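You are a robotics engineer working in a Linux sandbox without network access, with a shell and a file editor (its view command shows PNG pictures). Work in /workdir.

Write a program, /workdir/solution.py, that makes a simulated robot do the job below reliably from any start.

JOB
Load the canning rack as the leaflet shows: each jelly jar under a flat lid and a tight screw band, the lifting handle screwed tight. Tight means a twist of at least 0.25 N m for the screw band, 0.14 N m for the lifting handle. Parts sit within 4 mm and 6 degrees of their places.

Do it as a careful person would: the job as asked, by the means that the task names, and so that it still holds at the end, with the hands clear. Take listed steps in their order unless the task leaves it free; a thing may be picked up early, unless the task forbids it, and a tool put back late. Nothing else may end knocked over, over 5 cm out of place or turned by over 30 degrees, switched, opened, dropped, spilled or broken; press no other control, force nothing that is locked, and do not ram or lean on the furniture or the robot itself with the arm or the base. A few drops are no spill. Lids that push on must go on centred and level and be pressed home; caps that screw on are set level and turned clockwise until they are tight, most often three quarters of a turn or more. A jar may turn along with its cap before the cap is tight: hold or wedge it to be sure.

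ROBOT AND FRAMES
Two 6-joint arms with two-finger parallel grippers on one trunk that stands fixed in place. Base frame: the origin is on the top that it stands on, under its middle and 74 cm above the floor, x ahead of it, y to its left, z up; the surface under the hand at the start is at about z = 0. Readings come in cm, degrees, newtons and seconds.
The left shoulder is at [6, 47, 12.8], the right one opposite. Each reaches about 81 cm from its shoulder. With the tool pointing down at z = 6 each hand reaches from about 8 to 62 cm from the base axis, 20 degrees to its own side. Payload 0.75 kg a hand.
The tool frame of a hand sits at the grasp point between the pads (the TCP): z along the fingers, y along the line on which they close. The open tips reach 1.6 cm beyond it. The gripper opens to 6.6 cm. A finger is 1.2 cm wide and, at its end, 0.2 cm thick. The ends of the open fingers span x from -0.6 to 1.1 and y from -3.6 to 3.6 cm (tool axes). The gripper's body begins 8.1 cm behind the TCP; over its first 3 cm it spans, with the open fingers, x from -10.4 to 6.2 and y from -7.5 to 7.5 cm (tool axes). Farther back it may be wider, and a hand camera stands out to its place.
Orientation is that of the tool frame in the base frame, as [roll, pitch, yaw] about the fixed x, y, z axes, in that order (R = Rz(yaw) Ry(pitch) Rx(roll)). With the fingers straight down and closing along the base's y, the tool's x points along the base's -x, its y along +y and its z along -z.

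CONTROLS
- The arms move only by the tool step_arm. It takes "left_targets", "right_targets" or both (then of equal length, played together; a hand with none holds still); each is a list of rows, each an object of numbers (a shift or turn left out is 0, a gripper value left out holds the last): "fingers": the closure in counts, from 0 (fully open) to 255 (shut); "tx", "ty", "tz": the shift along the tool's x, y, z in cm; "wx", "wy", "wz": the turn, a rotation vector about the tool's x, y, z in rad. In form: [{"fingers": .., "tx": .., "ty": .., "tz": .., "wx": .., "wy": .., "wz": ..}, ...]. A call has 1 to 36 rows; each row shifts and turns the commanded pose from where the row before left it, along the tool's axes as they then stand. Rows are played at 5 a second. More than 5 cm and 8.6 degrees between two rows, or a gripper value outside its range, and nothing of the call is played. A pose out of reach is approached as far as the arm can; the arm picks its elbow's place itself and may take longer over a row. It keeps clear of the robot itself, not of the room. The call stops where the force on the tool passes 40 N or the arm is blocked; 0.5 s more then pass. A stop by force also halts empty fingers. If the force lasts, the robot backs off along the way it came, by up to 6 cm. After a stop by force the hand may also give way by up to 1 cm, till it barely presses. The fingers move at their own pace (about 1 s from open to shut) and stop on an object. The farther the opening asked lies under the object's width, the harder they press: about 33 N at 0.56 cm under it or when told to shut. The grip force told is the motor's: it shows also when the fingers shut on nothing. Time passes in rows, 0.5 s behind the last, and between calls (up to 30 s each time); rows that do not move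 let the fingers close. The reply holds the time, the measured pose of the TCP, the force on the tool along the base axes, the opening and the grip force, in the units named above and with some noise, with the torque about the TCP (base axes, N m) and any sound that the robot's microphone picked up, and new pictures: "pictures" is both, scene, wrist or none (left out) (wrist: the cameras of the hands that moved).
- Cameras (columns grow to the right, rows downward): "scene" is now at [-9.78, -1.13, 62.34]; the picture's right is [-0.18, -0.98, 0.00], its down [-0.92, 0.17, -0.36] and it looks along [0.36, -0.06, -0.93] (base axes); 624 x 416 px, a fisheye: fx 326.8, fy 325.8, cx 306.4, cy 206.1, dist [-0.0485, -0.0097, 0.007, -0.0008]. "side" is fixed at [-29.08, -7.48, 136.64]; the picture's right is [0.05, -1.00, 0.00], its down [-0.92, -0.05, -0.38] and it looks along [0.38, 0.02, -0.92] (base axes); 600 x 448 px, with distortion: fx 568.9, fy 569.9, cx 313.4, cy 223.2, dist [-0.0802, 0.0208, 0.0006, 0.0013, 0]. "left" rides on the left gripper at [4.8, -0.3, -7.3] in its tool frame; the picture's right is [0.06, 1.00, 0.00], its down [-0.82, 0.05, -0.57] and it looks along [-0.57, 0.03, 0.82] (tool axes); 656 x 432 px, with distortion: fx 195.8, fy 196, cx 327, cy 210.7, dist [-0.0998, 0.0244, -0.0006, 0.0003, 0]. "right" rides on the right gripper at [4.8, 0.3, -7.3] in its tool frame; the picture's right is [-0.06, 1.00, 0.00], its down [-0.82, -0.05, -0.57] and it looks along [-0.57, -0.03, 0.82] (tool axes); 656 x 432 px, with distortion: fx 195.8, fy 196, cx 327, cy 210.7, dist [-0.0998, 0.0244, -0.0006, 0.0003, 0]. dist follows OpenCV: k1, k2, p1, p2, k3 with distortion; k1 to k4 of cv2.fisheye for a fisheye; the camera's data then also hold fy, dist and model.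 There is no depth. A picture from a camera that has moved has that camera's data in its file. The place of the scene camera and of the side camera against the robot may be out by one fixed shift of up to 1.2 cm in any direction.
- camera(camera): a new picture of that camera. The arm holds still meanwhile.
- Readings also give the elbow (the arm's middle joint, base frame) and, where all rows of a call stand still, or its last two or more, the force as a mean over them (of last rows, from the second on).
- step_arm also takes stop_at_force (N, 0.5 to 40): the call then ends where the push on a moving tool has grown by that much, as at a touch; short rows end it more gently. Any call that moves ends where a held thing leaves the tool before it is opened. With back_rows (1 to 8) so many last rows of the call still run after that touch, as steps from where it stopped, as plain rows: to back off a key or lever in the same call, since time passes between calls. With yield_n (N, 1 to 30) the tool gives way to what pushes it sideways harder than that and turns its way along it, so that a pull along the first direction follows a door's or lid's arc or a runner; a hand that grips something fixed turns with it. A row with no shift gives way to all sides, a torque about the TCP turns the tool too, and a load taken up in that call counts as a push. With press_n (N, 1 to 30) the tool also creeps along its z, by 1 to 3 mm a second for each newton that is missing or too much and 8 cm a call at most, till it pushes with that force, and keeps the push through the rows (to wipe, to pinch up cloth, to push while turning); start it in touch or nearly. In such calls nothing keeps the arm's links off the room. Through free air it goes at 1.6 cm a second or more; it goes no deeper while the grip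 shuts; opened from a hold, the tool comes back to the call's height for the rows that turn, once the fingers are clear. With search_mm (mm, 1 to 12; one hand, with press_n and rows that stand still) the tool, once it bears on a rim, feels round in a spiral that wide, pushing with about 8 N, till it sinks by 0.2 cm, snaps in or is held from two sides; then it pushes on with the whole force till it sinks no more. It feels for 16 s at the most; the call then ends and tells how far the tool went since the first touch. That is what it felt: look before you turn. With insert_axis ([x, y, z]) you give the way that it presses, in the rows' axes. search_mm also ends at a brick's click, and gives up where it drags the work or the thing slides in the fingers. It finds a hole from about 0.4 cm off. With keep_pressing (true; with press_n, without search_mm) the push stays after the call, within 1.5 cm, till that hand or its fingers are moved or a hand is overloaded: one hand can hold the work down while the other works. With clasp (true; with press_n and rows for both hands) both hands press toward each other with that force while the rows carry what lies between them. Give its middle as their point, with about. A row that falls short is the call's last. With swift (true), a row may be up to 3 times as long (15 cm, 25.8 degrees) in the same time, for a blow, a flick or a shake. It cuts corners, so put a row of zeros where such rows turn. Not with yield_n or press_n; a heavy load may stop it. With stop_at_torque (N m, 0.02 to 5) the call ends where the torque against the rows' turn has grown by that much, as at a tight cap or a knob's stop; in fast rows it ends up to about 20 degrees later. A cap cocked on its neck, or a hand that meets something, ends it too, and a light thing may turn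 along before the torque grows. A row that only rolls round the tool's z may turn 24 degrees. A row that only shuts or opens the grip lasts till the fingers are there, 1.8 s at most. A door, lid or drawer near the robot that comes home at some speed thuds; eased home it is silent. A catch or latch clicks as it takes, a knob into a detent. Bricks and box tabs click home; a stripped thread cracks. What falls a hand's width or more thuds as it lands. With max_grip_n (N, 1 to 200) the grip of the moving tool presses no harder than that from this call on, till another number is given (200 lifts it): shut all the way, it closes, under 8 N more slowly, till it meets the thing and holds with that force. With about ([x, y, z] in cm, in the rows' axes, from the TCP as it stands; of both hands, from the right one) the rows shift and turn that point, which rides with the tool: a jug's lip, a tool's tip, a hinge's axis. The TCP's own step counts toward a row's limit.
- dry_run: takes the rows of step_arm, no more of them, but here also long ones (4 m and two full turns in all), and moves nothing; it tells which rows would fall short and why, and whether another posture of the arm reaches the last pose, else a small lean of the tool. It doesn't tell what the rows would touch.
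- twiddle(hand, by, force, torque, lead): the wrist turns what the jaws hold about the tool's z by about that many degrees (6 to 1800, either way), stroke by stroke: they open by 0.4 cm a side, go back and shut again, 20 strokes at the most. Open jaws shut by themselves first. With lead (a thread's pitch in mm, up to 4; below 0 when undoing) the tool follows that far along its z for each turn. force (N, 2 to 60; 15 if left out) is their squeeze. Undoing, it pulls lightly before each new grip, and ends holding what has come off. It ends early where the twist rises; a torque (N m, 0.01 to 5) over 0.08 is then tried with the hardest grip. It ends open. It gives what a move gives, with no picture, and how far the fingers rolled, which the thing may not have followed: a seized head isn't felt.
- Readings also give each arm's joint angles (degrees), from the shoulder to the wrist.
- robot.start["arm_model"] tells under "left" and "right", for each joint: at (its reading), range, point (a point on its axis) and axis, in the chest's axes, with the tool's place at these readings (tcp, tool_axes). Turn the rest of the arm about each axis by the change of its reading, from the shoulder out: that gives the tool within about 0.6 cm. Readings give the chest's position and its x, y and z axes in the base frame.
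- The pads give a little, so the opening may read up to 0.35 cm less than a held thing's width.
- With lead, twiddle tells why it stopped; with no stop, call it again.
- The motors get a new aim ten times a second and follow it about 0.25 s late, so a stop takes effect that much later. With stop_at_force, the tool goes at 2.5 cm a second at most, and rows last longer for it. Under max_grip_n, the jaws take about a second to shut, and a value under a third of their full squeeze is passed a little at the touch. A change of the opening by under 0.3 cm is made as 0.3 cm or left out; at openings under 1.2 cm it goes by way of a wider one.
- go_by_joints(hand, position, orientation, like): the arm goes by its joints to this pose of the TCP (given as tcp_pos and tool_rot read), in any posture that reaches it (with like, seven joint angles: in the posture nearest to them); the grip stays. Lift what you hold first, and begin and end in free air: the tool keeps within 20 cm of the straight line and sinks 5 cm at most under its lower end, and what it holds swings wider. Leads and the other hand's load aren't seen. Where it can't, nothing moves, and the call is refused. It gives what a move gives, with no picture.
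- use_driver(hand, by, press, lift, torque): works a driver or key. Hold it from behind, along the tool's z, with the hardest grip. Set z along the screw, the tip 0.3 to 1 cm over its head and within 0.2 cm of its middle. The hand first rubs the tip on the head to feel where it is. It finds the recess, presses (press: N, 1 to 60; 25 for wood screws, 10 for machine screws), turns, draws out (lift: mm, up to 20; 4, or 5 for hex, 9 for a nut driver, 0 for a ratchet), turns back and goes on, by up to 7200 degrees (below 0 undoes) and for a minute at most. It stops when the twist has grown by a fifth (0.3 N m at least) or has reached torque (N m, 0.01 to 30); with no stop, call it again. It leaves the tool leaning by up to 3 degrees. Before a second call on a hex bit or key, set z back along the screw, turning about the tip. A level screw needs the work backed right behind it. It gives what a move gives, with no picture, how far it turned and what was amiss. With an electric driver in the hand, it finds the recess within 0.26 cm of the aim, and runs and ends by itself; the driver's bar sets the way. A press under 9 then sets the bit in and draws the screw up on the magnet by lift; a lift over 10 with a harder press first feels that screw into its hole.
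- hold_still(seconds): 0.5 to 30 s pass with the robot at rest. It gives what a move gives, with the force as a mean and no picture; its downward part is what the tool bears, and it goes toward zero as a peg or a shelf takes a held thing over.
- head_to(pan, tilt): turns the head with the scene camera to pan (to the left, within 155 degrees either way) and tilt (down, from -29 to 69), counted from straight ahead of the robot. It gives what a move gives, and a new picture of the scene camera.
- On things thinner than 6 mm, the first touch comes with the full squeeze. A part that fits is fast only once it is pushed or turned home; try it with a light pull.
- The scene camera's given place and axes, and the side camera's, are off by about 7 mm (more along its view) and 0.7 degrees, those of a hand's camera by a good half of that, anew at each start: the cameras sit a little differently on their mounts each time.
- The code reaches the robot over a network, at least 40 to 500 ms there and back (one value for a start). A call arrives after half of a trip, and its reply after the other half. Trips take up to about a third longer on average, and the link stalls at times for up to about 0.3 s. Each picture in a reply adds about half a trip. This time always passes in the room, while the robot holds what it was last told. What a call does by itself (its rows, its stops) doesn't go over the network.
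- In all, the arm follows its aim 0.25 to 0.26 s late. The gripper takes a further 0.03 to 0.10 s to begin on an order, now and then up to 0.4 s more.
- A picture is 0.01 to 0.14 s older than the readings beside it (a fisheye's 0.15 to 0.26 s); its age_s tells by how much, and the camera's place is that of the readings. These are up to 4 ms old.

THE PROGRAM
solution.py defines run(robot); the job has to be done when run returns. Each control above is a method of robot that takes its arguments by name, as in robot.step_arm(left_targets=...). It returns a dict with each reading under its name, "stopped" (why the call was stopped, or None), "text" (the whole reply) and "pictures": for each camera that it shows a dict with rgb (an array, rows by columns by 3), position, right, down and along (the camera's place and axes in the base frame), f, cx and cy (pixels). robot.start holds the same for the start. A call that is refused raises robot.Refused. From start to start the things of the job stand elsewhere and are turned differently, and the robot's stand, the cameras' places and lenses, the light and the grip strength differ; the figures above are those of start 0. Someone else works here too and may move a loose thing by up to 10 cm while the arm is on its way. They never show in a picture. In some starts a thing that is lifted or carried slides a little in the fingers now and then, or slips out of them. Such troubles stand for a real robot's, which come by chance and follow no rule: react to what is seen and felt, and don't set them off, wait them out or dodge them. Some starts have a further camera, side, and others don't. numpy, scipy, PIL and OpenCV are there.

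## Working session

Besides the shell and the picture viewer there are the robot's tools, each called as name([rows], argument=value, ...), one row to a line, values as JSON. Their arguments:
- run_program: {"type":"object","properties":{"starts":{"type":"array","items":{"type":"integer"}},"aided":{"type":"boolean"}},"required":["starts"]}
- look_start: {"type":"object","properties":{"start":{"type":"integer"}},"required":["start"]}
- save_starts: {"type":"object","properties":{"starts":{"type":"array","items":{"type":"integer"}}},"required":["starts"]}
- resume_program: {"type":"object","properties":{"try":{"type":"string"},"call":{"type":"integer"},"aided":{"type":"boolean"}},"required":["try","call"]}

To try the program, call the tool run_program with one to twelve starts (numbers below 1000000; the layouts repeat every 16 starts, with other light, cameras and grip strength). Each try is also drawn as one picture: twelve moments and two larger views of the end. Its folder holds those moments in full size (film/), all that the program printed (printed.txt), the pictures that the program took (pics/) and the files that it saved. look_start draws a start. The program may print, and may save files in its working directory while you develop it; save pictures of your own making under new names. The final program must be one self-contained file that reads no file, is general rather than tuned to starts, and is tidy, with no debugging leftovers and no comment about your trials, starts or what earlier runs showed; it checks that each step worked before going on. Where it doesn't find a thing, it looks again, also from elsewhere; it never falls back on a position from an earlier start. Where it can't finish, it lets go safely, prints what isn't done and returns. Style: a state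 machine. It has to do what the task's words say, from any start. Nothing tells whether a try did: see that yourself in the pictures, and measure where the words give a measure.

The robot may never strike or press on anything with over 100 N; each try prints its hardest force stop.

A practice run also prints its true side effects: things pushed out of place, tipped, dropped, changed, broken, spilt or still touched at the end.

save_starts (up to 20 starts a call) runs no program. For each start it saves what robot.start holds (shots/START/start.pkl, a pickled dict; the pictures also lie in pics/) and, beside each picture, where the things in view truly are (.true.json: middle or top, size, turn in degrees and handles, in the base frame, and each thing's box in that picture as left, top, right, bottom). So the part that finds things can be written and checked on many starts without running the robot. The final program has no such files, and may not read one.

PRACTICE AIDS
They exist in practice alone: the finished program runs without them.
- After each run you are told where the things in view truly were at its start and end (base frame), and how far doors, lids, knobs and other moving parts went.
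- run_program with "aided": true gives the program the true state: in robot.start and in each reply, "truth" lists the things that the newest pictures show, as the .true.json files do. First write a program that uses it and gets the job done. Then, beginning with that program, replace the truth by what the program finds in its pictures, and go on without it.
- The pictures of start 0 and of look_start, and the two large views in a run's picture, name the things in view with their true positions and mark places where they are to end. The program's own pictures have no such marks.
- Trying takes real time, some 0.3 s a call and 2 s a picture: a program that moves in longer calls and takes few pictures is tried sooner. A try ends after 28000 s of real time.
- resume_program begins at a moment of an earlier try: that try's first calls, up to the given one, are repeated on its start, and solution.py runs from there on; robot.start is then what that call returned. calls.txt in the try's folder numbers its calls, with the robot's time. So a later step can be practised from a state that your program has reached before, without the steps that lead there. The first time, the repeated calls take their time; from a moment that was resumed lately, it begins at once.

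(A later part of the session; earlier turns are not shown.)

```bash
cd /workdir && cat src/c_vision.py
```

```text
# ---------------------------------------------------------------- finding the parts

def ramp(value, low, high):
    return np.clip((value - low) / (high - low), 0, 1)


class Colours:
    """How much each pixel of a picture looks like each material, judged against the green of the table."""

    def __init__(self, rgb):
        log = np.log(cv2.GaussianBlur(rgb, (0, 0), 0.7) + 4)
        tones = np.dstack([log[..., 1], log[..., 0] - log[..., 1], log[..., 2] - log[..., 1]])
        green = (tones[..., 1:].max(axis=2) < -0.03) & (tones[..., 1:].sum(axis=2) < -0.26) & (rgb[..., 1] > 50)
        light, red, blue = np.moveaxis(tones - np.median(tones[green] if green.any() else tones[0], axis=0), 2, 0)
        self.log = np.log(rgb + 25)
        grey = self.log.mean(axis=2, keepdims=True)
        self.sharp = 2 * (self.log - grey) + grey - cv2.GaussianBlur(grey, (0, 0), 1.8)[..., None]
        self.purple = ramp(np.minimum(red, blue), 0.35, 0.55)
        self.gold = ramp(-blue - 0.9 * np.maximum(red, 0), 0.0, 0.12) * ramp(red, 0.04, 0.14) * ramp(light, -1.9, -1.5)
        self.wood = ramp(red, 0.25, 0.35) * ramp(-blue, 0.05, 0.15) * (1 - self.gold)
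        self.black = ramp(-light, 0.8, 1.4) * (1 - self.purple)
        self.metal = ramp(blue + 0.5 * red, 0.07, 0.14) * ramp(-red, -0.35, -0.25) * (1 - self.black)
        self.paper = self.metal * ramp(light, 0.0, 0.15)
        self.table = 1 - np.max([self.purple, self.gold, self.wood, self.black, self.metal], axis=0)


def ring_mean(plan, image, inner, outer):
    """The mean of an image over a ring round each point of a plan; what is unseen counts a little against it."""
    reach = int(outer / plan.step)
    radius = np.hypot(*np.mgrid[-reach:reach + 1, -reach:reach + 1]) * plan.step
    ring = ((radius >= inner) & (radius <= outer)).astype(np.float32)
    seen = plan.seen.astype(np.float32)
    total, weight = (cv2.filter2D(layer, -1, ring / ring.sum(), borderType=cv2.BORDER_CONSTANT)
                     for layer in (plan.draw(image) * seen, seen))
    return total / np.maximum(weight, 0.65)


def summits(plan, score, least):
    """The places of a plan where score is highest for some way round, the best first."""
    score = cv2.GaussianBlur(score, (0, 0), 1.0)
    found = []
    tops = np.argwhere((score == ndimage.maximum_filter(score, 9)) & (score > least))
    for index in sorted(tops, key=lambda index: -score[tuple(index)]):
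        if all(gap(plan.point(index), other) > 4 for other, _ in found):
            found.append((plan.point(index), float(score[tuple(index)])))
    return found


def find_rack(view):
    """The middle of the rack in a view of the whole table, or None."""
    plan, colours = Plan(view, np.array([32, 0, PLATE_Z]), np.array([36, 50]), 0.4), view.colours
    inside = ring_mean(plan, 1 - colours.table - colours.wood, 0, PLATE_R)
    around = ring_mean(plan, colours.table, PLATE_R + 0.6, PLATE_R + 2.2)
    found = summits(plan, inside * around * np.all(np.abs(plan.xy - [32, 0]) < [20, 33], axis=2), 0.3)
    return at_height(found[0][0], 0) if found else None


def find_scenery(view, rack):
    """Upright cylinders (x, y, radius, top) over the lid board and the leaning leaflet."""
    plan = Plan(view, np.array([35, 0, 0.0]), np.array([45, 66]), 0.5)
    wood = ndimage.binary_opening(ring_mean(plan, view.colours.wood, 0, 1.0) > 0.4, iterations=2)
    columns = [(*point, 1.5, 0.7) for point in plan.xy[::3, ::3][wood[::3, ::3]]]
    white = (plan.draw(view.colours.paper) > 0.5) & (np.linalg.norm(plan.xy - rack[:2], axis=2) > PLATE_R + 0.5)
    paper = cv2.morphologyEx(white.astype(np.uint8), cv2.MORPH_CLOSE, np.ones((5, 5), np.uint8))
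    paper = ndimage.binary_fill_holes(np.pad(paper, ((0, 1), (0, 0)), constant_values=1))[:-1]
    paper = cv2.morphologyEx(paper.astype(np.uint8), cv2.MORPH_OPEN, np.ones((15, 15), np.uint8))
    foot = np.array([plan.xy[line.argmax(), k] for k, line in enumerate(paper.T) if line.any()]).reshape(-1, 2)
    foot = foot[(foot[:, 0] > 25) & (foot[:, 0] < 64) & (np.abs(foot[:, 1]) < 55)]
    if len(foot) > 30:
        slope = np.median((foot[20:, 0] - foot[:-20, 0]) / (foot[20:, 1] - foot[:-20, 1]))
        offset = np.median(foot[:, 0] - slope * foot[:, 1])
        margin = np.abs(plan.xy[..., 0] - slope * plan.xy[..., 1] - offset - 1.5) < 1.5
        runs, _ = ndimage.label(ndimage.binary_closing((white & margin).any(axis=0), iterations=2))
        along = plan.xy[0, runs == np.argmax(np.bincount(runs, runs > 0)), 1]
        for y in np.linspace(along[0], along[-1], len(along) // 4 + 2):
            columns += [(offset + slope * y + back, y - slope * back, 1.8, top) for back, top in LEAFLET_SLOPE]
    return columns


def handle_score(view, knob, axes):
    """For each axis, how well a rod and a flange stand out from the table behind a knob."""
    along = np.r_[-3.0, -2.2, 0.3, 0.6, np.arange(1.2, 8.3, 0.5)][:, None]
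    width = np.where(along < 1, 1.1, 0.35)
    points = knob + axes[:, None] * (along - KNOB_Z)
    aside = unit(np.cross(axes, knob - view.p))[:, None]
    log = view.colours.log
    left, right = (view.sample(log, view.project(points + side * aside * (width + 1.1))) for side in (-1, 1))
    middle = np.array([view.sample(log, view.project(points + side * aside * width)) for side in np.linspace(-1, 1, 5)])
    contrast = np.minimum(*(np.linalg.norm(middle - beside, axis=3) for beside in (left, right))).max(axis=0)
    uv, colours = view.project(points), view.colours
    other = view.sample(colours.purple + colours.gold + colours.wood + colours.black, uv)
    fits = ramp(contrast - 0.3 * np.linalg.norm(left - right, axis=2), 0.06, 0.25) * (1 - np.minimum(other, 1)) * view.sees(uv)
    return fits[:, 2:].mean(axis=1) - 0.25 * fits[:, :2].mean(axis=1)


def find_handle(view, centre, half):
    """Likely poses of the handle, lying or standing, each with a score."""
    found = []
    for z, axes in ((HANDLE.radius, np.array([towards(a) for a in np.arange(0, 360, 2) * DEG])),
                    (KNOB_Z, unit(np.array([[x, y, 1] for x in (-0.03, 0, 0.03) for y in (-0.03, 0, 0.03)])))):
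        plan = Plan(view, at_height(centre, z), half, 0.25)
        dark = ring_mean(plan, view.colours.black, 0, 1.35) - ring_mean(plan, view.colours.black, 2.0, 2.8)
        for knob, darkness in summits(plan, dark, 0.3)[:12]:
            scores = handle_score(view, knob, axes)
            axis = UP if z == KNOB_Z else axes[np.argmax(scores)]
            found.append((Thing(HANDLE, knob - KNOB_Z * axis, axis), float(scores.max() * np.sqrt(darkness))))
    return [(thing, score) for thing, score in found if score > 0.3]


def find_things(view, centre, half):
    """What looks like parts on the table round centre, roughly placed, the clearest first."""
    colours, found = view.colours, find_handle(view, centre, half)
    for kind, image, heights, top, inner, outer, least in ((JAR, colours.purple, [0], JELLY_Z, 0, 2.1, 0.25),
                                                           (BAND, colours.gold, [0], 1.2, 2.05, 2.8, 0.35),
                                                           (LID, colours.metal, LID_RESTS[::2], 0.3, 0, 2.35, 0.4)):
        for z in heights:
            plan = Plan(view, at_height(centre, z + top), half, 0.25)
            beside = colours.metal + colours.black + colours.purple if kind is LID else image
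            score = ring_mean(plan, image, inner, outer) - ring_mean(plan, beside, outer + 0.5, outer + 1.3)
            if kind is BAND:
                score -= 0.5 * ring_mean(plan, image, 0, 1.0)
            if kind is LID:
                wood = ring_mean(plan, colours.wood, 2.6, 4.5)
                score += (wood if z else 0.1 - wood) * 0.3 - 0.15 - ring_mean(plan, colours.purple, 0, 4)
            found += [(Thing(kind, at_height(point, z)), value) for point, value in summits(plan, score, least)]
    things = []
    for thing, score in sorted(found, key=lambda pair: -pair[1]):
        on_table = np.all(thing.middle[:2] > TABLE_LOW) and np.all(thing.middle[:2] < TABLE_HIGH)
        if on_table and all(gap(thing.middle, other.middle) > 3.5 for other in things):
            thing.score = score
            things.append(thing)
    return things


# ---------------------------------------------------------------- measuring a part

def contour(thing, eye):
    """Points on the edges that a part shows to an eye, and the directions of those edges."""
    frame = turn_onto(UP, thing.axis)
    eye = frame.T @ (eye - thing.p)
    solids, arcs = PROFILES[thing.kind]
    distance, facing_eye = np.hypot(*eye[:2]), heading_of(eye)
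    points, directions = [], []

    def circle(radius, z, side=0):
        angles = np.arange(0, 2 * np.pi, 0.28 / radius)
        angles = angles[side * (distance * np.cos(angles - facing_eye) - radius) >= 0]
        points.extend(radius * towards(a) + z * UP for a in angles)
        directions.extend(towards(a + np.pi / 2) for a in angles)

    for radius, low, high in solids:
        circle(radius, low, 1 if eye[2] > low else -1)
        circle(radius, high, -1 if eye[2] > high else 1)
        for side in (-1, 1) if distance > radius else ():
            edge = radius * towards(facing_eye + side * np.arccos(radius / distance))
            heights = np.arange(low + 0.2, high, min(0.3 * np.linalg.norm(eye - [0, 0, high]) / distance, 2))
            points.extend(edge + z * UP for z in heights)
            directions.extend(UP for _ in heights)
    for arc in arcs:
        circle(*arc)
    points, directions = np.array(points), np.array(directions)
    if len(solids) > 1:
        rays = points[:, None] + unit(eye - points)[:, None] * np.geomspace(0.1, 12, 30)[:, None]
        off_axis, z = np.hypot(rays[..., 0], rays[..., 1]), rays[..., 2]
        shown = ~np.any([(off_axis < radius - 0.02) & (z > low) & (z < high) for radius, low, high in solids], axis=(0, 2))
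        points, directions = points[shown], directions[shown]
    return thing.p + points @ frame.T, directions @ frame.T


def fit_outline(view, thing, freedoms):
    """Moves a part till its edges lie on those of the picture; None if too few of them do.

    Each freedom is a shift, a turn about the part's middle, and the amounts of it to try first.
    """
    shifts, turns = (np.array([freedom[k] for freedom in freedoms], float) for k in (0, 1))
    image = view.colours.sharp
    smooth = cv2.GaussianBlur(image, (0, 0), 0.8)
    slopes = [cv2.Sobel(smooth, -1, *order, scale=1 / 8) * (view.blind < 0.5)[..., None] for order in ((1, 0), (0, 1))]

    def moved(points, x):
        return points + x @ shifts + (points - thing.middle) @ (from_vector(x @ turns) - np.eye(3)).T

    def posed(x):
        return Thing(thing.kind, moved(thing.p, x), from_vector(x @ turns) @ thing.axis)

    def edges():
        points, directions = contour(thing, view.p)
        uv = view.project(points)
        return points, uv, unit(view.project(points + 0.01 * directions) - uv) @ np.array([[0, 1], [-1, 0]])

    def support(uv, normals):
        dx, dy = (view.sample(slope, uv) for slope in slopes)
        across, along = dx * normals[:, :1] + dy * normals[:, 1:], dx * normals[:, 1:] - dy * normals[:, :1]
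        return np.tanh(np.maximum(np.linalg.norm(across, axis=2) - 1.5 * np.linalg.norm(along, axis=2), 0) / 0.025)

    points, uv, normals = edges()
    trials = np.stack(np.meshgrid(*(freedom[2] for freedom in freedoms)), -1).reshape(-1, 1, len(freedoms))
    uv = view.project(points + trials @ shifts + np.cross(trials @ turns, points - thing.middle))
    thing = posed(trials[np.argmax(support(uv, normals).sum(axis=1)), 0])
    for reach in (3, 2, 1.5):
        points, uv, normals = edges()
        offset, strength = strongest_edges(view, image, uv, normals, reach, signed=False)
        weight, target = np.tanh(strength / 0.025), uv + normals * offset[:, None]
        fit = least_squares(lambda x: np.r_[weight * ((view.project(moved(points, x)) - target) * normals).sum(axis=1), x],
                            np.zeros(len(freedoms)), loss="cauchy", f_scale=0.6)
        thing = posed(fit.x)
    points, uv, normals = edges()
    near = support(uv + normals * np.array([-1.0, 0.0, 1.0])[:, None, None], normals).max(axis=0)
    thing.score, thing.measured = near.sum() / max(view.sees(uv).sum(), 0.6 * len(uv)), True
    return thing if thing.score > 0.6 and has_colour(view, thing) else None


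def has_colour(view, thing):
    """Whether the top of a lid or a band has the colour of its kind; the other parts are told by their shape."""
    colours = view.colours
    if thing.kind not in (LID, BAND):
        return True
    image, radii, least = ((colours.gold, (2.2, 2.6), 0.4) if thing.kind is BAND else
                           (1 - colours.purple - colours.gold - colours.wood, (0.7, 1.5, 2.2), 0.88))
    disc = np.concatenate([radius * CIRCLE for radius in radii]) + (thing.kind.height - 0.2) * UP
    uv = view.project(thing.p + disc @ turn_onto(UP, thing.axis).T)
    return view.sample(image, uv)[view.sees(uv)].sum() > least * max(view.sees(uv).sum(), 6)


def measure(view, thing, free_height=False, spread=1.0):
    """A part on the table or in the rack, placed exactly by its edges; None if it isn't there."""
    none, steps = np.zeros(3), np.arange(-spread, spread + 0.01, 0.1)
    freedoms = [([1, 0, 0], none, steps), ([0, 1, 0], none, steps)]
    if not thing.upright:
        aside = np.cross(UP, thing.axis)
        freedoms = [(thing.axis, none, steps[::2]), (aside, none, steps), (none, UP / 5, np.arange(-0.6, 0.61, 0.12))]
    if free_height:
        ray = view.p - thing.p - thing.axis * thing.kind.height
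        freedoms.append((ray / ray[2], none, [-0.6, -0.3, 0, 0.3, 0.6]))
    return fit_outline(view, thing, freedoms)


def locate(view, thing):
    """Measures a loose part; a lid is taken to rest at the height that suits its size best."""
    guesses, ray = [thing], thing.p - view.p
    if thing.kind is LID:
        guesses = [Thing(LID, thing.p + ray * (z - thing.p[2]) / ray[2]) for z in LID_RESTS]
    return max(filter(None, (measure(view, guess) for guess in guesses)), key=lambda found: found.score, default=None)


def measure_held(view, load, p, R):
    """A part in the fingers of a hand at pose (p, R), in the tool frame; as it was unless it clearly slid."""
    none, steps = np.zeros(3), np.arange(-0.8, 0.81, 0.1)
    freedoms = [(R[:, 0], none, steps), (R[:, 1] / 5, none, [0])]
    if load.kind is not LID:
        freedoms += [(R[:, 2], none, steps[::2]), (none, R[:, 1] / 5, steps[::2]), (none, R[:, 0] / 50, [0])]
    found = fit_outline(view, load.carried(p, R), freedoms)
    if found is None:
        return load
    found = found.relative(p, R)
    tilted = load.kind is HANDLE or load.kind is JAR and found.axis @ load.axis < np.cos(3 * DEG)
    axis = unit(found.axis * [1, 0, 1]) if tilted else load.axis
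    shift = found.p + found.axis * load.kind.height - load.p - axis * load.kind.height
    return Thing(load.kind, load.p + shift * [1, 0, 1] * ((np.abs(shift) > 0.17) | tilted), axis)
```

```bash
cd /workdir && cat src/d_arm.py src/e_room.py
```

```text
# ---------------------------------------------------------------- one arm

class Trouble(Exception):
    """A step did not work out; it may be tried again."""


class Arm:
    """Moves one hand to true poses, making up for the play of its joints."""

    def __init__(self, robot, side, calibration):
        start = robot.start
        self.robot, self.side = robot, side
        self.sign = 1 if side == "left" else -1
        self.shoulder = np.array(start["chest position"]) + start["arm_model"][side]["point"][1]
        self.read(start)
        self.aim = self.q.copy()
        self.play, self.bias = JOINT_PLAY.copy(), np.zeros(6)
        self.goal, self.load = self.q, None
        view = View(start["pictures"][side])
        p, R = forward(self.q)
        self.model = ArmModel(calibration, int(side == "right"), self.shoulder,
                              R.T @ (view.p - self.shoulder - p), R.T @ view.R)

    def read(self, reply):
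        R = Rotation.from_euler("xyz", reply[self.side + "_tool_rot"], degrees=True).as_matrix()
        self.q = inverse(reply[self.side + "_tcp_pos"] - self.shoulder, R)
        self.opening = reply[self.side + "_opening"]
        self.twist = reply[self.side + "_moment"][2]

    @property
    def p(self):
        return self.model.tool(self.q)[0]

    @property
    def R(self):
        return self.model.tool(self.q)[1]

    @property
    def heading(self):
        return heading_of(-self.R[:, 0])

    def bearing(self, p):
        return heading_of(p - self.shoulder)

    def polar(self, bearing, radius, z):
        return at_height(self.shoulder + radius * towards(bearing), z)

    def reaches(self, p, R):
        q = self.model.joints(p, R)
        return bool(np.all(q > JOINT_LOW) and np.all(q < JOINT_HIGH))

    def eased(self, p, R):
        """The orientation R, leant outwards as far as it takes to reach p."""
        across = towards(self.bearing(p) - np.pi / 2)
        for angle in np.arange(0, 30) * DEG:
            leant = from_vector(across * angle) @ R
            if self.model.joints(p, leant)[2] > JOINT_LOW[2]:
                return leant
        return R

    def send(self, rows, **options):
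        try:
            reply = self.robot.step_arm(**{self.side + "_targets": rows}, **options)
        except self.robot.Refused as refusal:
            raise Trouble(f"the {self.side} arm refused a move: {refusal}")
        self.read(reply)
        if reply["stopped"] or any("out of reach" in key for key in reply):
            self.aim = self.q.copy()
            raise Trouble(f"the {self.side} hand was stopped: {reply['stopped'] or 'out of reach'}")
        return reply

    def command(self, aims, rest=0, **options):
        """Plays joint aims, in as many rows as the limits ask for."""
        steps = [self.aim]
        for aim in aims:
            (p0, R0), (p1, R1) = forward(steps[-1]), forward(aim)
            turn = max(angle_between(R0, R1), abs(aim[5] - steps[-1][5]))
            most = 23 * DEG if np.array_equal(aim[:5], steps[-1][:5]) else 8.2 * DEG
            parts = np.ceil(max(np.linalg.norm(p1 - p0) / 4.5, turn / most, 1))
            steps.extend(np.linspace(steps[-1], aim, int(parts) + 1)[1:])
        steps += steps[-1:] * rest
        for first in range(0, len(steps) - 1, 36):
            poses = [forward(step) for step in steps[first:first + 37]]
            rows = [np.r_[R0.T @ (p1 - p0), to_vector(R0.T @ R1)] for (p0, R0), (p1, R1) in zip(poses, poses[1:])]
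            rows = [dict(zip(("tx", "ty", "tz", "wx", "wy", "wz"), row.round(6).tolist())) for row in rows]
            reply = self.send(rows, **options)
            self.aim = steps[first + len(rows)]
        return reply

    def follow(self, path, rest=0, free=True):
        """Follows joint angles, each aim leading its joint by the play; in free air it learns that play."""
        before, q, aim, way, aims = self.q, self.q, self.aim, np.zeros(6), []
        for target in path:
            moves = np.abs(target - q) > 0.05 * DEG
            way = np.where(moves, np.sign(target - q), way)
            q = np.where(moves, target, q)
            aim = np.where(moves, q + self.bias + way * self.play, aim)
            aims.append(aim)
        self.goal = q
        reply = self.command(aims, rest)
        if free:
            stuck = (self.q - before) / (q - before + 1e-9) < 0.3
            short = 0.7 * (q - self.q) * np.abs(way) + 0.15 * JOINT_PLAY * way * stuck
            play = np.clip(self.play + short * way / 2, 0.6 * JOINT_PLAY, 2 * JOINT_PLAY)
            self.bias, self.play = self.bias + short - way * (play - self.play), play
        return reply

    def line(self, p, R, step, start=None):
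        """Joint angles along a straight line of the tool."""
        p0, R0 = self.model.tool(self.q if start is None else start)
        turn = to_vector(R @ R0.T)
        count = int(np.ceil(max(np.linalg.norm(p - p0) / step, np.linalg.norm(turn) / (5 * DEG), 1)))
        return [self.model.joints(p0 + t * (p - p0), from_vector(t * turn) @ R0)
                for t in np.arange(1, count + 1) / count]

    def arc(self, p, R, start=None):
        """Joint angles along a curve round the shoulder, the wrist turning evenly."""
        q0, q1 = self.q if start is None else start, self.model.joints(p, R)
        p0, R0 = self.model.tool(q0)
        ends = np.array([[self.bearing(end), gap(end, self.shoulder), end[2]] for end in (p0, p)])
        swing, roll = ends[1, 0] - ends[0, 0], q1[5] - q0[5]
        rest = to_vector((rot_z(swing) @ R0 @ rot_z(roll)).T @ R)
        turn = max(abs(swing - roll), abs(roll) / 1.5) + np.linalg.norm(rest)
        count = int(np.ceil(max(np.linalg.norm(p - p0) / 3.0, turn / (7.5 * DEG), 1)))
        path = []
        for t in np.arange(1, count + 1) / count:
            on_way = self.polar(*(ends[0] + t * (ends[1] - ends[0])))
            turned = rot_z(t * swing) @ R0 @ rot_z(t * roll) @ from_vector(t * rest)
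            path.append(self.model.joints(on_way, self.eased(on_way, turned)))
        return path

    def swing(self, p, R, start=None):
        """Joint angles of a way on which all joints turn evenly."""
        q0, q1 = self.q if start is None else start, self.model.joints(p, R)
        return list(np.linspace(q0, q1, int(np.max(np.abs(q1 - q0)) / (4 * DEG)) + 2)[1:])

    def move(self, p, R, step=1.5):
        self.follow(self.line(p, R, step))

    def trimmed(self, p, R, slack):
        """Joint angles for a pose; large joints within slack stay, and the wrist makes up for them."""
        q = self.model.joints(p, R)
        q[:3] = np.where(np.abs(q - self.q)[:3] < np.array(slack) * DEG, self.q[:3], q[:3])
        tcp, axes = self.model.tool(q)
        wrist = tcp - HAND * axes[:, 2]
        along = unit(p - wrist)
        return self.model.joints(wrist + HAND * along, turn_onto(R[:, 2], along) @ R)

    def settle(self, p, R, across=0.07, along=0.25):
        """Corrects the pose till the tool is within these distances of it, across and along the fingers."""
        for _ in range(8):
            miss = R.T @ (p - self.p)
            if np.hypot(*miss[:2]) < across and abs(miss[2]) < along and angle_between(R, self.R) < 1.2 * DEG:
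                return
            self.follow([self.trimmed(p, R, (0.25, along, 0.25))], rest=1)
        if np.linalg.norm(p - self.p) > 0.8:
            raise Trouble(f"the {self.side} hand does not get to {np.round(p, 1)}")

    def creep(self, p, R, way, step):
        """Goes along way to p a short step at a time, till it meets something; tells how much is left."""
        learnt, stalls, left = (self.bias, self.play), 0, (p - self.p) @ way
        while left > 0.12 and stalls < 3:
            asked = left / np.ceil(left / step)
            self.follow([self.trimmed(p - (left - asked) * way, R, (0.2, 0, 0.12))], rest=1)
            left, gain = (p - self.p) @ way, left - (p - self.p) @ way
            learnt, stalls = ((self.bias, self.play), 0) if gain > 0.4 * asked else (learnt, stalls + 1)
        self.bias, self.play = learnt
        return left

    def screw(self, axis, roll, force):
        """Rolls the wrist to an angle over an upright axis, pressing down by the springs of shoulder and elbow."""
        q = self.model.joints(at_height(axis, self.p[2]), facing(self.heading))
        levers = gap(axis, self.shoulder) - np.array([0, UPPER_ARM * np.sin(q[1] + UPPER_BEND)])
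        aim = (q + self.bias)[:5]
        aim[1:3] += force * levers / JOINT_SPRING + [self.play[1], 0]
        self.command([np.r_[aim, self.aim[5]], np.r_[aim, roll]], rest=1)

    def roll_to(self, angle):
        self.command([np.r_[self.aim[:5], angle]], rest=1)

    def relax(self):
        """Stops pushing on whatever the hand touches."""
        self.command([self.q + self.bias])

    def set_fingers(self, opening, **options):
        counts = float(np.clip(255 * (1 - opening / FULL_OPENING), 0, 255))
        self.send([{"fingers": counts}, {"fingers": counts}], **options)

    def close_on(self, kind, width):
        self.set_fingers(0, max_grip_n=kind.squeeze)
        if abs(self.opening - width) > 0.35:
            raise Trouble(f"the fingers did not get the {kind.name}")

    def release(self, opening=FULL_OPENING):
        self.relax()
        self.load = None
        self.set_fingers(opening, max_grip_n=200)

    def still_holds(self):
        width = self.load.kind.width if lean(-self.load.axis) < 45 * DEG else ROD_WIDTH
        return abs(self.opening - width) < 0.45

    def look(self):
        """A picture of the hand camera in its true pose, the fingers marked as blind."""
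        reply = self.send([{"tz": 0.0}], pictures="wrist")
        view = View(reply["pictures"].get(self.side) or self.robot.camera(camera=self.side)["pictures"][self.side])
        view.p, view.R = self.model.camera(self.q)
        p, R = self.model.mount()
        for solid in finger_solids(self.opening):
            corners = np.clip(view.pixels((solid - p) @ R), -3000, 3000).astype(np.int32)
            cv2.fillConvexPoly(view.blind, cv2.convexHull(corners), 1.0)
        return view

    def check_rack(self, view):
        """Learns from the holes of the rack in a fresh view; tells whether they were seen."""
        calibration = self.model.calibration
        sighting = sight_rack(view, calibration.rack, calibration.rack_turn)
        good = sighting is not None and self.model.add_rack(self.q, sighting)
        view.p, view.R = self.model.camera(self.q)
        return good


# ---------------------------------------------------------------- room to move

def block(front, rear, step):
    """Points on the skin of a block between two rectangles, each given as z, x0, x1, y0, y1."""
    points = []
    for t in np.linspace(0, 1, int(abs(front[0] - rear[0]) / step) + 2):
        z, x0, x1, y0, y1 = np.array(front) * (1 - t) + np.array(rear) * t
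        xs, ys = (np.linspace(low, high, int((high - low) / step) + 2) for low, high in ((x0, x1), (y0, y1)))
        points += [(x, y, z) for x in xs for y in ys if t in (0, 1) or x in xs[[0, -1]] or y in ys[[0, -1]]]
    return np.array(points)


FINGER = np.r_[block((1.6, -0.28, 0.82, 0, 0.25), (-2.4, -1.6, 1.75, 0.3, 2.0), 0.6),
               block((-2.4, -1.6, 1.75, 0.3, 2.0), (-4.5, -2.5, 2.5, 0.4, 2.8), 1.1),
               block((-4.5, -2.5, 2.5, 0.4, 2.8), (-7.4, -2.2, 2.2, 0.4, 2.7), 1.5)]
BODY = np.r_[block((-7.4, -2.8, 2.8, -7.5, 7.5), (-10, -2.8, 2.8, -7.5, 7.5), 1.6),
             block((-7.1, 2.8, 6.2, -1.4, 1.4), (-9.4, 2.8, 6.2, -1.4, 1.4), 1.3),
             block((-8.6, -4.2, 1.5, -2.4, 2.4), (-13.5, -4.2, 1.5, -2.4, 2.4), 2.5),
             block((-9.8, -11.3, -9, -2.6, 2.6), (-13.5, -9, -4, -2.6, 2.6), 1.5),
             block((-13.5, -3, 3, -3, 3), (-23, -3, 3, -3, 3), 2.5)]


@lru_cache
def hand_shape(opening):
    finger = FINGER + [0, opening / 2, 0]
    return np.r_[finger, finger * [1, -1, 1], BODY]


def arm_shape(arm, p, R, opening=FULL_OPENING):
    """Points on the skin of a hand in a pose, and of its forearm."""
    q = arm.model.joints(p, R)
    elbow = arm.shoulder + UPPER_ARM * (rot_z(q[0]) @ rot_y(q[1] + UPPER_BEND))[:, 2]
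    forearm = np.linspace(p - HAND * R[:, 2], elbow, 10)[:, None] + 3.3 * CIRCLE @ (rot_z(q[0]) @ rot_y(q[1] + q[2])).T
    return np.r_[p + hand_shape(opening) @ R.T, forearm.reshape(-1, 3)]


def outline_of(thing):
    """Points round both ends and the middle of a part."""
    ring = thing.kind.radius * CIRCLE @ turn_onto(UP, thing.axis).T
    return np.concatenate([thing.p + thing.axis * thing.kind.height * t + ring for t in (0, 0.5, 1)])


def columns_of(thing):
    """Upright cylinders (x, y, radius, top) that enclose a part."""
    kind = thing.kind
    if thing.upright:
        return [(*thing.p[:2], kind.radius, thing.p[2] + kind.height)]
    along = np.linspace(0, kind.height, int(kind.height / 1.5) + 2)
    return [(*point[:2], kind.radius, point[2] + kind.radius) for point in thing.p + along[:, None] * thing.axis]


def distance_to(points, columns):
    """The least distance, up to 4, of some points from some upright cylinders."""
    low, high = points.min(axis=0) - 4, points.max(axis=0) + 4
    centres, radii = columns[:, :2], columns[:, 2:3]
    near = columns[np.all((centres + radii > low[:2]) & (centres - radii < high[:2]), axis=1) & (columns[:, 3] > low[2])]
    beside = np.hypot(points[:, None, 0] - near[:, 0], points[:, None, 1] - near[:, 1]) - near[:, 2]
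    return float(np.maximum(beside, points[:, None, 2] - near[:, 3]).min(initial=4.0))


def hold_of(kind, pitch=0.0):
    """How an upright part sits in a hand that takes it from above at this pitch, in the tool frame."""
    axis = facing(0, pitch).T @ UP
    return Thing(kind, [kind.offset, 0, PAD_Z] - axis * (kind.grip - PAD_Z), axis)


def pose_for(load, point, heading):
    """The pose of a hand whose load stands upright with its underside at point."""
    R = facing(heading)
    R = turn_onto(R @ load.axis, UP) @ R
    return point - R @ load.p, R


def entry_of(kind, p, R):
    """Where the fingers of a grip from above are drawn back just clear of the part."""
    return p + R[:, 2] * (kind.height - kind.grip + TIP + 0.7) / R[2, 2]


def side_pose(point, heading, elevation):
    """The pose in which the pads pinch point, the fingers coming in along heading and sloping down."""
    R = facing(heading, elevation - np.pi / 2)
    return point - R @ [PAD_X, 0, PAD_Z], R


def way_in(p, R):
    """The poses by which a slanting hand comes to a grip: high behind it, behind it, at it."""
    return [(p - 6 * R[:, 2] + 8 * UP, R), (p - 6 * R[:, 2], R), (p - 3 * R[:, 2], R), (p, R)]


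class Room:
    """What stands on the table and in the rack, and how the hands get at it."""

    MAST = [(0, 0, 5.6, 5.5), (0, 0, 4.3, 13), (-2, 0, 3.2, 35), (-6, 0, 4, 60)]

    def __init__(self, calibration, arms):
        self.calibration, self.arms = calibration, arms
        self.scenery, self.things, self.racked = [], [], {}
        self.phantoms, self.mishaps = [], []

    # ------------------------------------------------------------ what is where

    def place(self, number):
        return self.calibration.rack if number == STUD else self.calibration.cup(number)

    def record(self, number, thing):
        self.racked[thing.kind, number] = thing.relative(self.calibration.rack, rot_z(self.calibration.rack_turn))

    def part(self, kind, number):
        return self.racked[kind, number].carried(self.calibration.rack, rot_z(self.calibration.rack_turn))

    def parts(self):
        return self.things + [self.part(*key) for key in self.racked]

    def loose(self, kind):
        return [thing for thing in self.things if thing.kind is kind]

    def empty(self, kind):
        return [number for number in kind.places if (kind, number) not in self.racked]

    def due(self, kind):
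        """How many parts of a kind must still be on the table."""
        return max(len(self.empty(kind)) - sum(arm.load is not None and arm.load.kind is kind for arm in self.arms), 0)

    def complete(self):
        return all(len(self.loose(kind)) >= self.due(kind) for kind in LEAFLET_ORDER)

    def find(self, view, centre, half):
        """What looks like loose parts in a view, leaving out the robot, the rack and the leaflet."""
        rack, blind = self.calibration.rack, view.blind.copy()
        screens = self.MAST[:2] + [(*rack[:2], PLATE_R + 0.5, CUP_Z)] + [column for column in self.scenery if column[3] > 1]
        screens += [column for key in self.racked for column in columns_of(self.part(*key))]
        for x, y, _ in (arm.shoulder for arm in self.arms):
            screens += [(x, y, 10.8, 2), (x, y, 6, 9), (x, y, 3.5, 16), (x - 12, y, 6, 6), (x - 17, y, 6, 6)]
        for x, y, radius, top in screens:
            view.hide(np.r_[radius * CIRCLE, radius * CIRCLE + top * UP] + [x, y, 0])
        found, view.blind = find_things(view, centre, half), blind
        return [thing for thing in found if all(gap(thing.middle, screen) > screen[2] + 0.5 for screen in screens)]

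    def update(self, found, doubted):
        """Takes in the parts found in a view; doubted ones that were not found stay only while some are missing."""
        for thing in doubted:
            thing.score, thing.measured = 0.0, False
        things = found + [thing for thing in self.things if all(gap(thing.middle, new.middle) > 4 for new in found)]
        self.things = sorted(things, key=lambda thing: -thing.measured - thing.score)
        self.things = [thing for kind in LEAFLET_ORDER for thing in self.loose(kind)[:self.due(kind)]]

    def survey(self, view):
        """Takes stock from a view of the whole table."""
        self.scenery = find_scenery(view, self.calibration.rack)
        for arm in self.arms:
            view.hide(arm.p + 1.15 * hand_shape(FULL_OPENING) @ arm.R.T)
        found = self.find(view, np.add(TABLE_HIGH, TABLE_LOW) / 2, np.subtract(TABLE_HIGH, TABLE_LOW) / 2 + 4)
        found = [thing for thing in found if thing.score > {LID: 0.55, BAND: 0.45}.get(thing.kind, 0)
                 and not any(other.kind is thing.kind and gap(other.middle, thing.middle) < 2 for other in self.phantoms)]
        self.update(found, self.things)

    def refresh(self, view, centre):
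        """Measures the loose parts round centre in the view of a hand, and returns them."""
        known = [thing for thing in self.things if gap(thing.middle, centre) < 14 and view.shows(thing)]
        seen = []
        for guess in self.find(view, centre, 18) + known:
            thing = all(gap(guess.middle, other.middle) > 2 for other in seen) and locate(view, guess)
            if thing and all(gap(thing.middle, other.middle) > 3.5 for other in seen):
                seen.append(thing)
        self.update(seen, known)
        return [thing for thing in seen if thing in self.things]

    # ------------------------------------------------------------ what is in the way

    def columns(self, ignore=None):
        """All that is in the way, but for the parts round the point ignore."""
        rack = self.calibration.rack
        columns = self.MAST + self.scenery + [(*rack[:2], PLATE_R, PLATE_Z), (*rack[:2], 0.9, STUD_Z)]
        columns += [(*self.place(number)[:2], CUP_R + 0.2, CUP_Z) for number in CUPS]
        columns += [(*arm.shoulder[:2], *size) for arm in self.arms for size in ((10.2, 2.5), (8.5, 21))]
        for thing in self.parts():
            if ignore is None or gap(thing.middle, ignore) > 2:
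                columns += columns_of(thing)
        return np.array(columns)

    def ceiling(self):
        """The height above which a hand passes over all parts."""
        return max([JAR.height + PLATE_Z] + [column[3] for thing in self.parts() for column in columns_of(thing)])

    def clearance(self, arm, poses, ignore=None, load=None, opening=FULL_OPENING):
        """How close an arm, and a load given in the frame of its hand, come to anything in these poses."""
        columns, least = self.columns(ignore), np.inf
        for p, R in poses:
            shape = arm_shape(arm, p, R, opening)
            shape = shape if load is None else np.r_[shape, outline_of(load.carried(p, R))]
            least = min(least, distance_to(shape, columns), p[2] + (BODY @ R[2]).min())
        return least

    def dislike(self, p, R):
        """How much a pose is like those that a hand was bound for when something went wrong."""
        return sum(np.exp(-(angle_between(R, other_R) / (25 * DEG)) ** 2)
                   for other_p, other_R in self.mishaps if gap(p, other_p) < 9)

    # ------------------------------------------------------------ plans

    def plan_heading(self, arm, load, point, liked=0.0, spare=0.0):
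        """Score and heading of the best pose in which a load stands at point; liked counts from the arm's bearing."""
        options, bearing = [], arm.bearing(point)
        for turn in np.arange(-165, 166, 15) * DEG:
            p, R = pose_for(load, point, bearing + turn)
            entry = entry_of(load.kind, p, R)
            if arm.reaches(p, R) and arm.reaches(entry + spare * towards(bearing), R):
                room = self.clearance(arm, [(p, R), (entry, R), (entry + 5 * UP, R)], point)
                if room > 0.2 + spare / 2:
                    options.append((min(room, 2.5) - 0.3 * abs(turn - liked) - self.dislike(p, R), bearing + turn))
        return max(options, default=None)

    def can_grip(self, arm, thing, spare=0.5):
        """Whether the hand can take a part with its fingers straight down."""
        return self.plan_heading(arm, hold_of(thing.kind), thing.p, spare=spare) is not None

    def plan_grip(self, arm, thing, liked=0.0):
        """The pose in which to take an upright part from above, leaning only if there is little room."""
        options = []
        for pitch in np.array([0, 10, -10, 20, -20, 28, -28]) * DEG:
            hold = hold_of(thing.kind, pitch)
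            plan = self.plan_heading(arm, hold, thing.p, liked, spare=0.5 if pitch else 0)
            if plan:
                options.append((plan[0] - 3 * abs(pitch) - bool(pitch), pose_for(hold, thing.p, plan[1])))
                if options[-1][0] > 0.3:
                    break
        return max(options, key=lambda option: option[0])[1] if options else None

    def free_spots(self, kind, arms):
        """Places on the table for a part within reach of these arms, the roomiest first."""
        columns = self.columns()
        spots = np.mgrid[4:42:1.0, -45:45:1.0].reshape(2, -1).T
        radii = np.array([np.linalg.norm(spots - arm.shoulder[:2], axis=1) for arm in arms])
        room = (np.linalg.norm(spots[:, None] - columns[:, :2], axis=2) - columns[:, 2]
                - np.clip(columns[:, 3] - 3, 0, 6) * 0.3).min(axis=1) - kind.radius
        score = np.minimum(room, 9) - 0.3 * np.maximum(radii.max(axis=0) - 48, 0)
        usable = (room > 0.5) & (radii.min(axis=0) > 22) & (radii.max(axis=0) < 58)
        return [Thing(kind, at_height(spots[k], 0)) for k in np.argsort(-score) if usable[k]][:90]

    def plan_relay(self, arm, taker):
        """A spot, and a heading, at which arm sets its load down for taker."""
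        for spot in self.free_spots(arm.load.kind, [arm, taker]):
            plan = self.can_grip(taker, spot) and self.plan_heading(arm, arm.load, spot.p, spare=0.5)
            if plan:
                return spot, plan[1]
        return None

    def side_grips(self, arm, point, headings, elevations, sweep):
        """Slanting grips on point that stay clear while turned by sweep either way: room, heading, elevation."""
        grips = []
        for heading in headings:
            for elevation in elevations:
                poses = [side_pose(point, heading - sweep, elevation)] + way_in(*side_pose(point, heading + sweep, elevation))
                if all(arm.reaches(*pose) for pose in poses):
                    grips.append((self.clearance(arm, poses, point), heading, elevation))
        return [grip for grip in grips if grip[0] > 0.3]

    def plan_two_hands(self, axis):
        """Which arm holds the jar at axis and which turns its band, each with its heading and elevation."""
        low, high, best = at_height(axis, HOLD_Z), at_height(axis, TURN_Z), (-np.inf, None)
        for holder, turner in (self.arms, self.arms[::-1]):
            holds = self.side_grips(holder, low, np.arange(0, 360, 10) * DEG, np.array([19, 23, 27, 32]) * DEG, 0)
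            turns = holds and self.side_grips(turner, high, turner.bearing(axis) + np.arange(-70, 71, 10) * DEG,
                                              np.array([45, 55, 65, 75]) * DEG, SWEEP)
            shapes = [arm_shape(holder, *side_pose(low, *hold[1:]), 5.8) for hold in holds]
            for turn_room, heading, elevation in turns:
                poses = [side_pose(high, heading + side, elevation) for side in (-SWEEP, SWEEP)]
                tree = cKDTree(np.concatenate([arm_shape(turner, *pose, 5.8) for pose in poses]))
                cost = 0.2 * abs(elevation - 58 * DEG) + 0.4 * self.dislike(*poses[1])
                for (hold_room, *hold), shape in zip(holds, shapes):
                    rooms = np.minimum([hold_room, turn_room, tree.query(shape, distance_upper_bound=3)[0].min() - 0.1], 2)
                    score = rooms.min() + 0.2 * rooms.mean() - cost - 0.4 * self.dislike(*side_pose(low, *hold))
                    if rooms.min() > 0.15 and score > best[0]:
                        best = score, ((holder, *hold), (turner, heading, elevation))
        return best[1]

    def plan_rod_grip(self, arms, handle):
        """Which arm takes the lying handle by its rod, leaning over the knob, and the pose in which it does."""
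        point, options = handle.p + handle.axis * ROD_GRIP, []
        slopes = [(0, 90 + slope) for slope in (4, 12, 20, 27, 34)] + [(180, 90 - slope) for slope in (30, 38)]
        for arm in arms:
            for flip, elevation in np.array(slopes) * DEG:
                for skew in np.array([0, -7, 7, -14, 14]) * DEG:
                    p, R = side_pose(point, heading_of(handle.axis) + flip + skew, elevation)
                    p = p + 0.3 * R[:, 2]
                    poses = [(p, R), (p - 3 * R[:, 2], R), (p - 3 * R[:, 2] + 5 * UP, R), (p + 5 * UP, R)]
                    if arm.reaches(*poses[0]) and arm.reaches(*poses[1]):
                        room = self.clearance(arm, poses, handle.middle, opening=ROD_OPENING)
                        cost = 2 * abs(elevation - 110 * DEG) + 4 * abs(skew) + 0.01 * gap(point, arm.shoulder)
                        options += [(min(room, 2) - cost - self.dislike(p, R), arm, p, R)] if room > 0.2 else []
        return max(options, key=lambda option: option[0])[1:] if options else None

    def plan_standing(self, arm, taker):
        """Where and in which pose arm stands up the handle that it holds by the rod, for taker."""
        for spot in self.free_spots(HANDLE, [arm, taker]):
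            options, outward = [], arm.bearing(spot.p) + np.pi * (arm.load.axis[0] > 0)
            for turn in np.arange(-90, 91, 15) * DEG if self.can_grip(taker, spot) else ():
                p, R = pose_for(arm.load, spot.p, outward + turn)
                poses = way_in(p, R) + [(p + 9 * UP, R)]
                if all(arm.reaches(*pose) for pose in poses):
                    room = self.clearance(arm, poses)
                    options += [(min(room, 2) - 0.3 * abs(turn) - self.dislike(p, R), p, R)] if room > 0.6 else []
            if options:
                return (spot, *max(options, key=lambda option: option[0])[1:])
        return None
```

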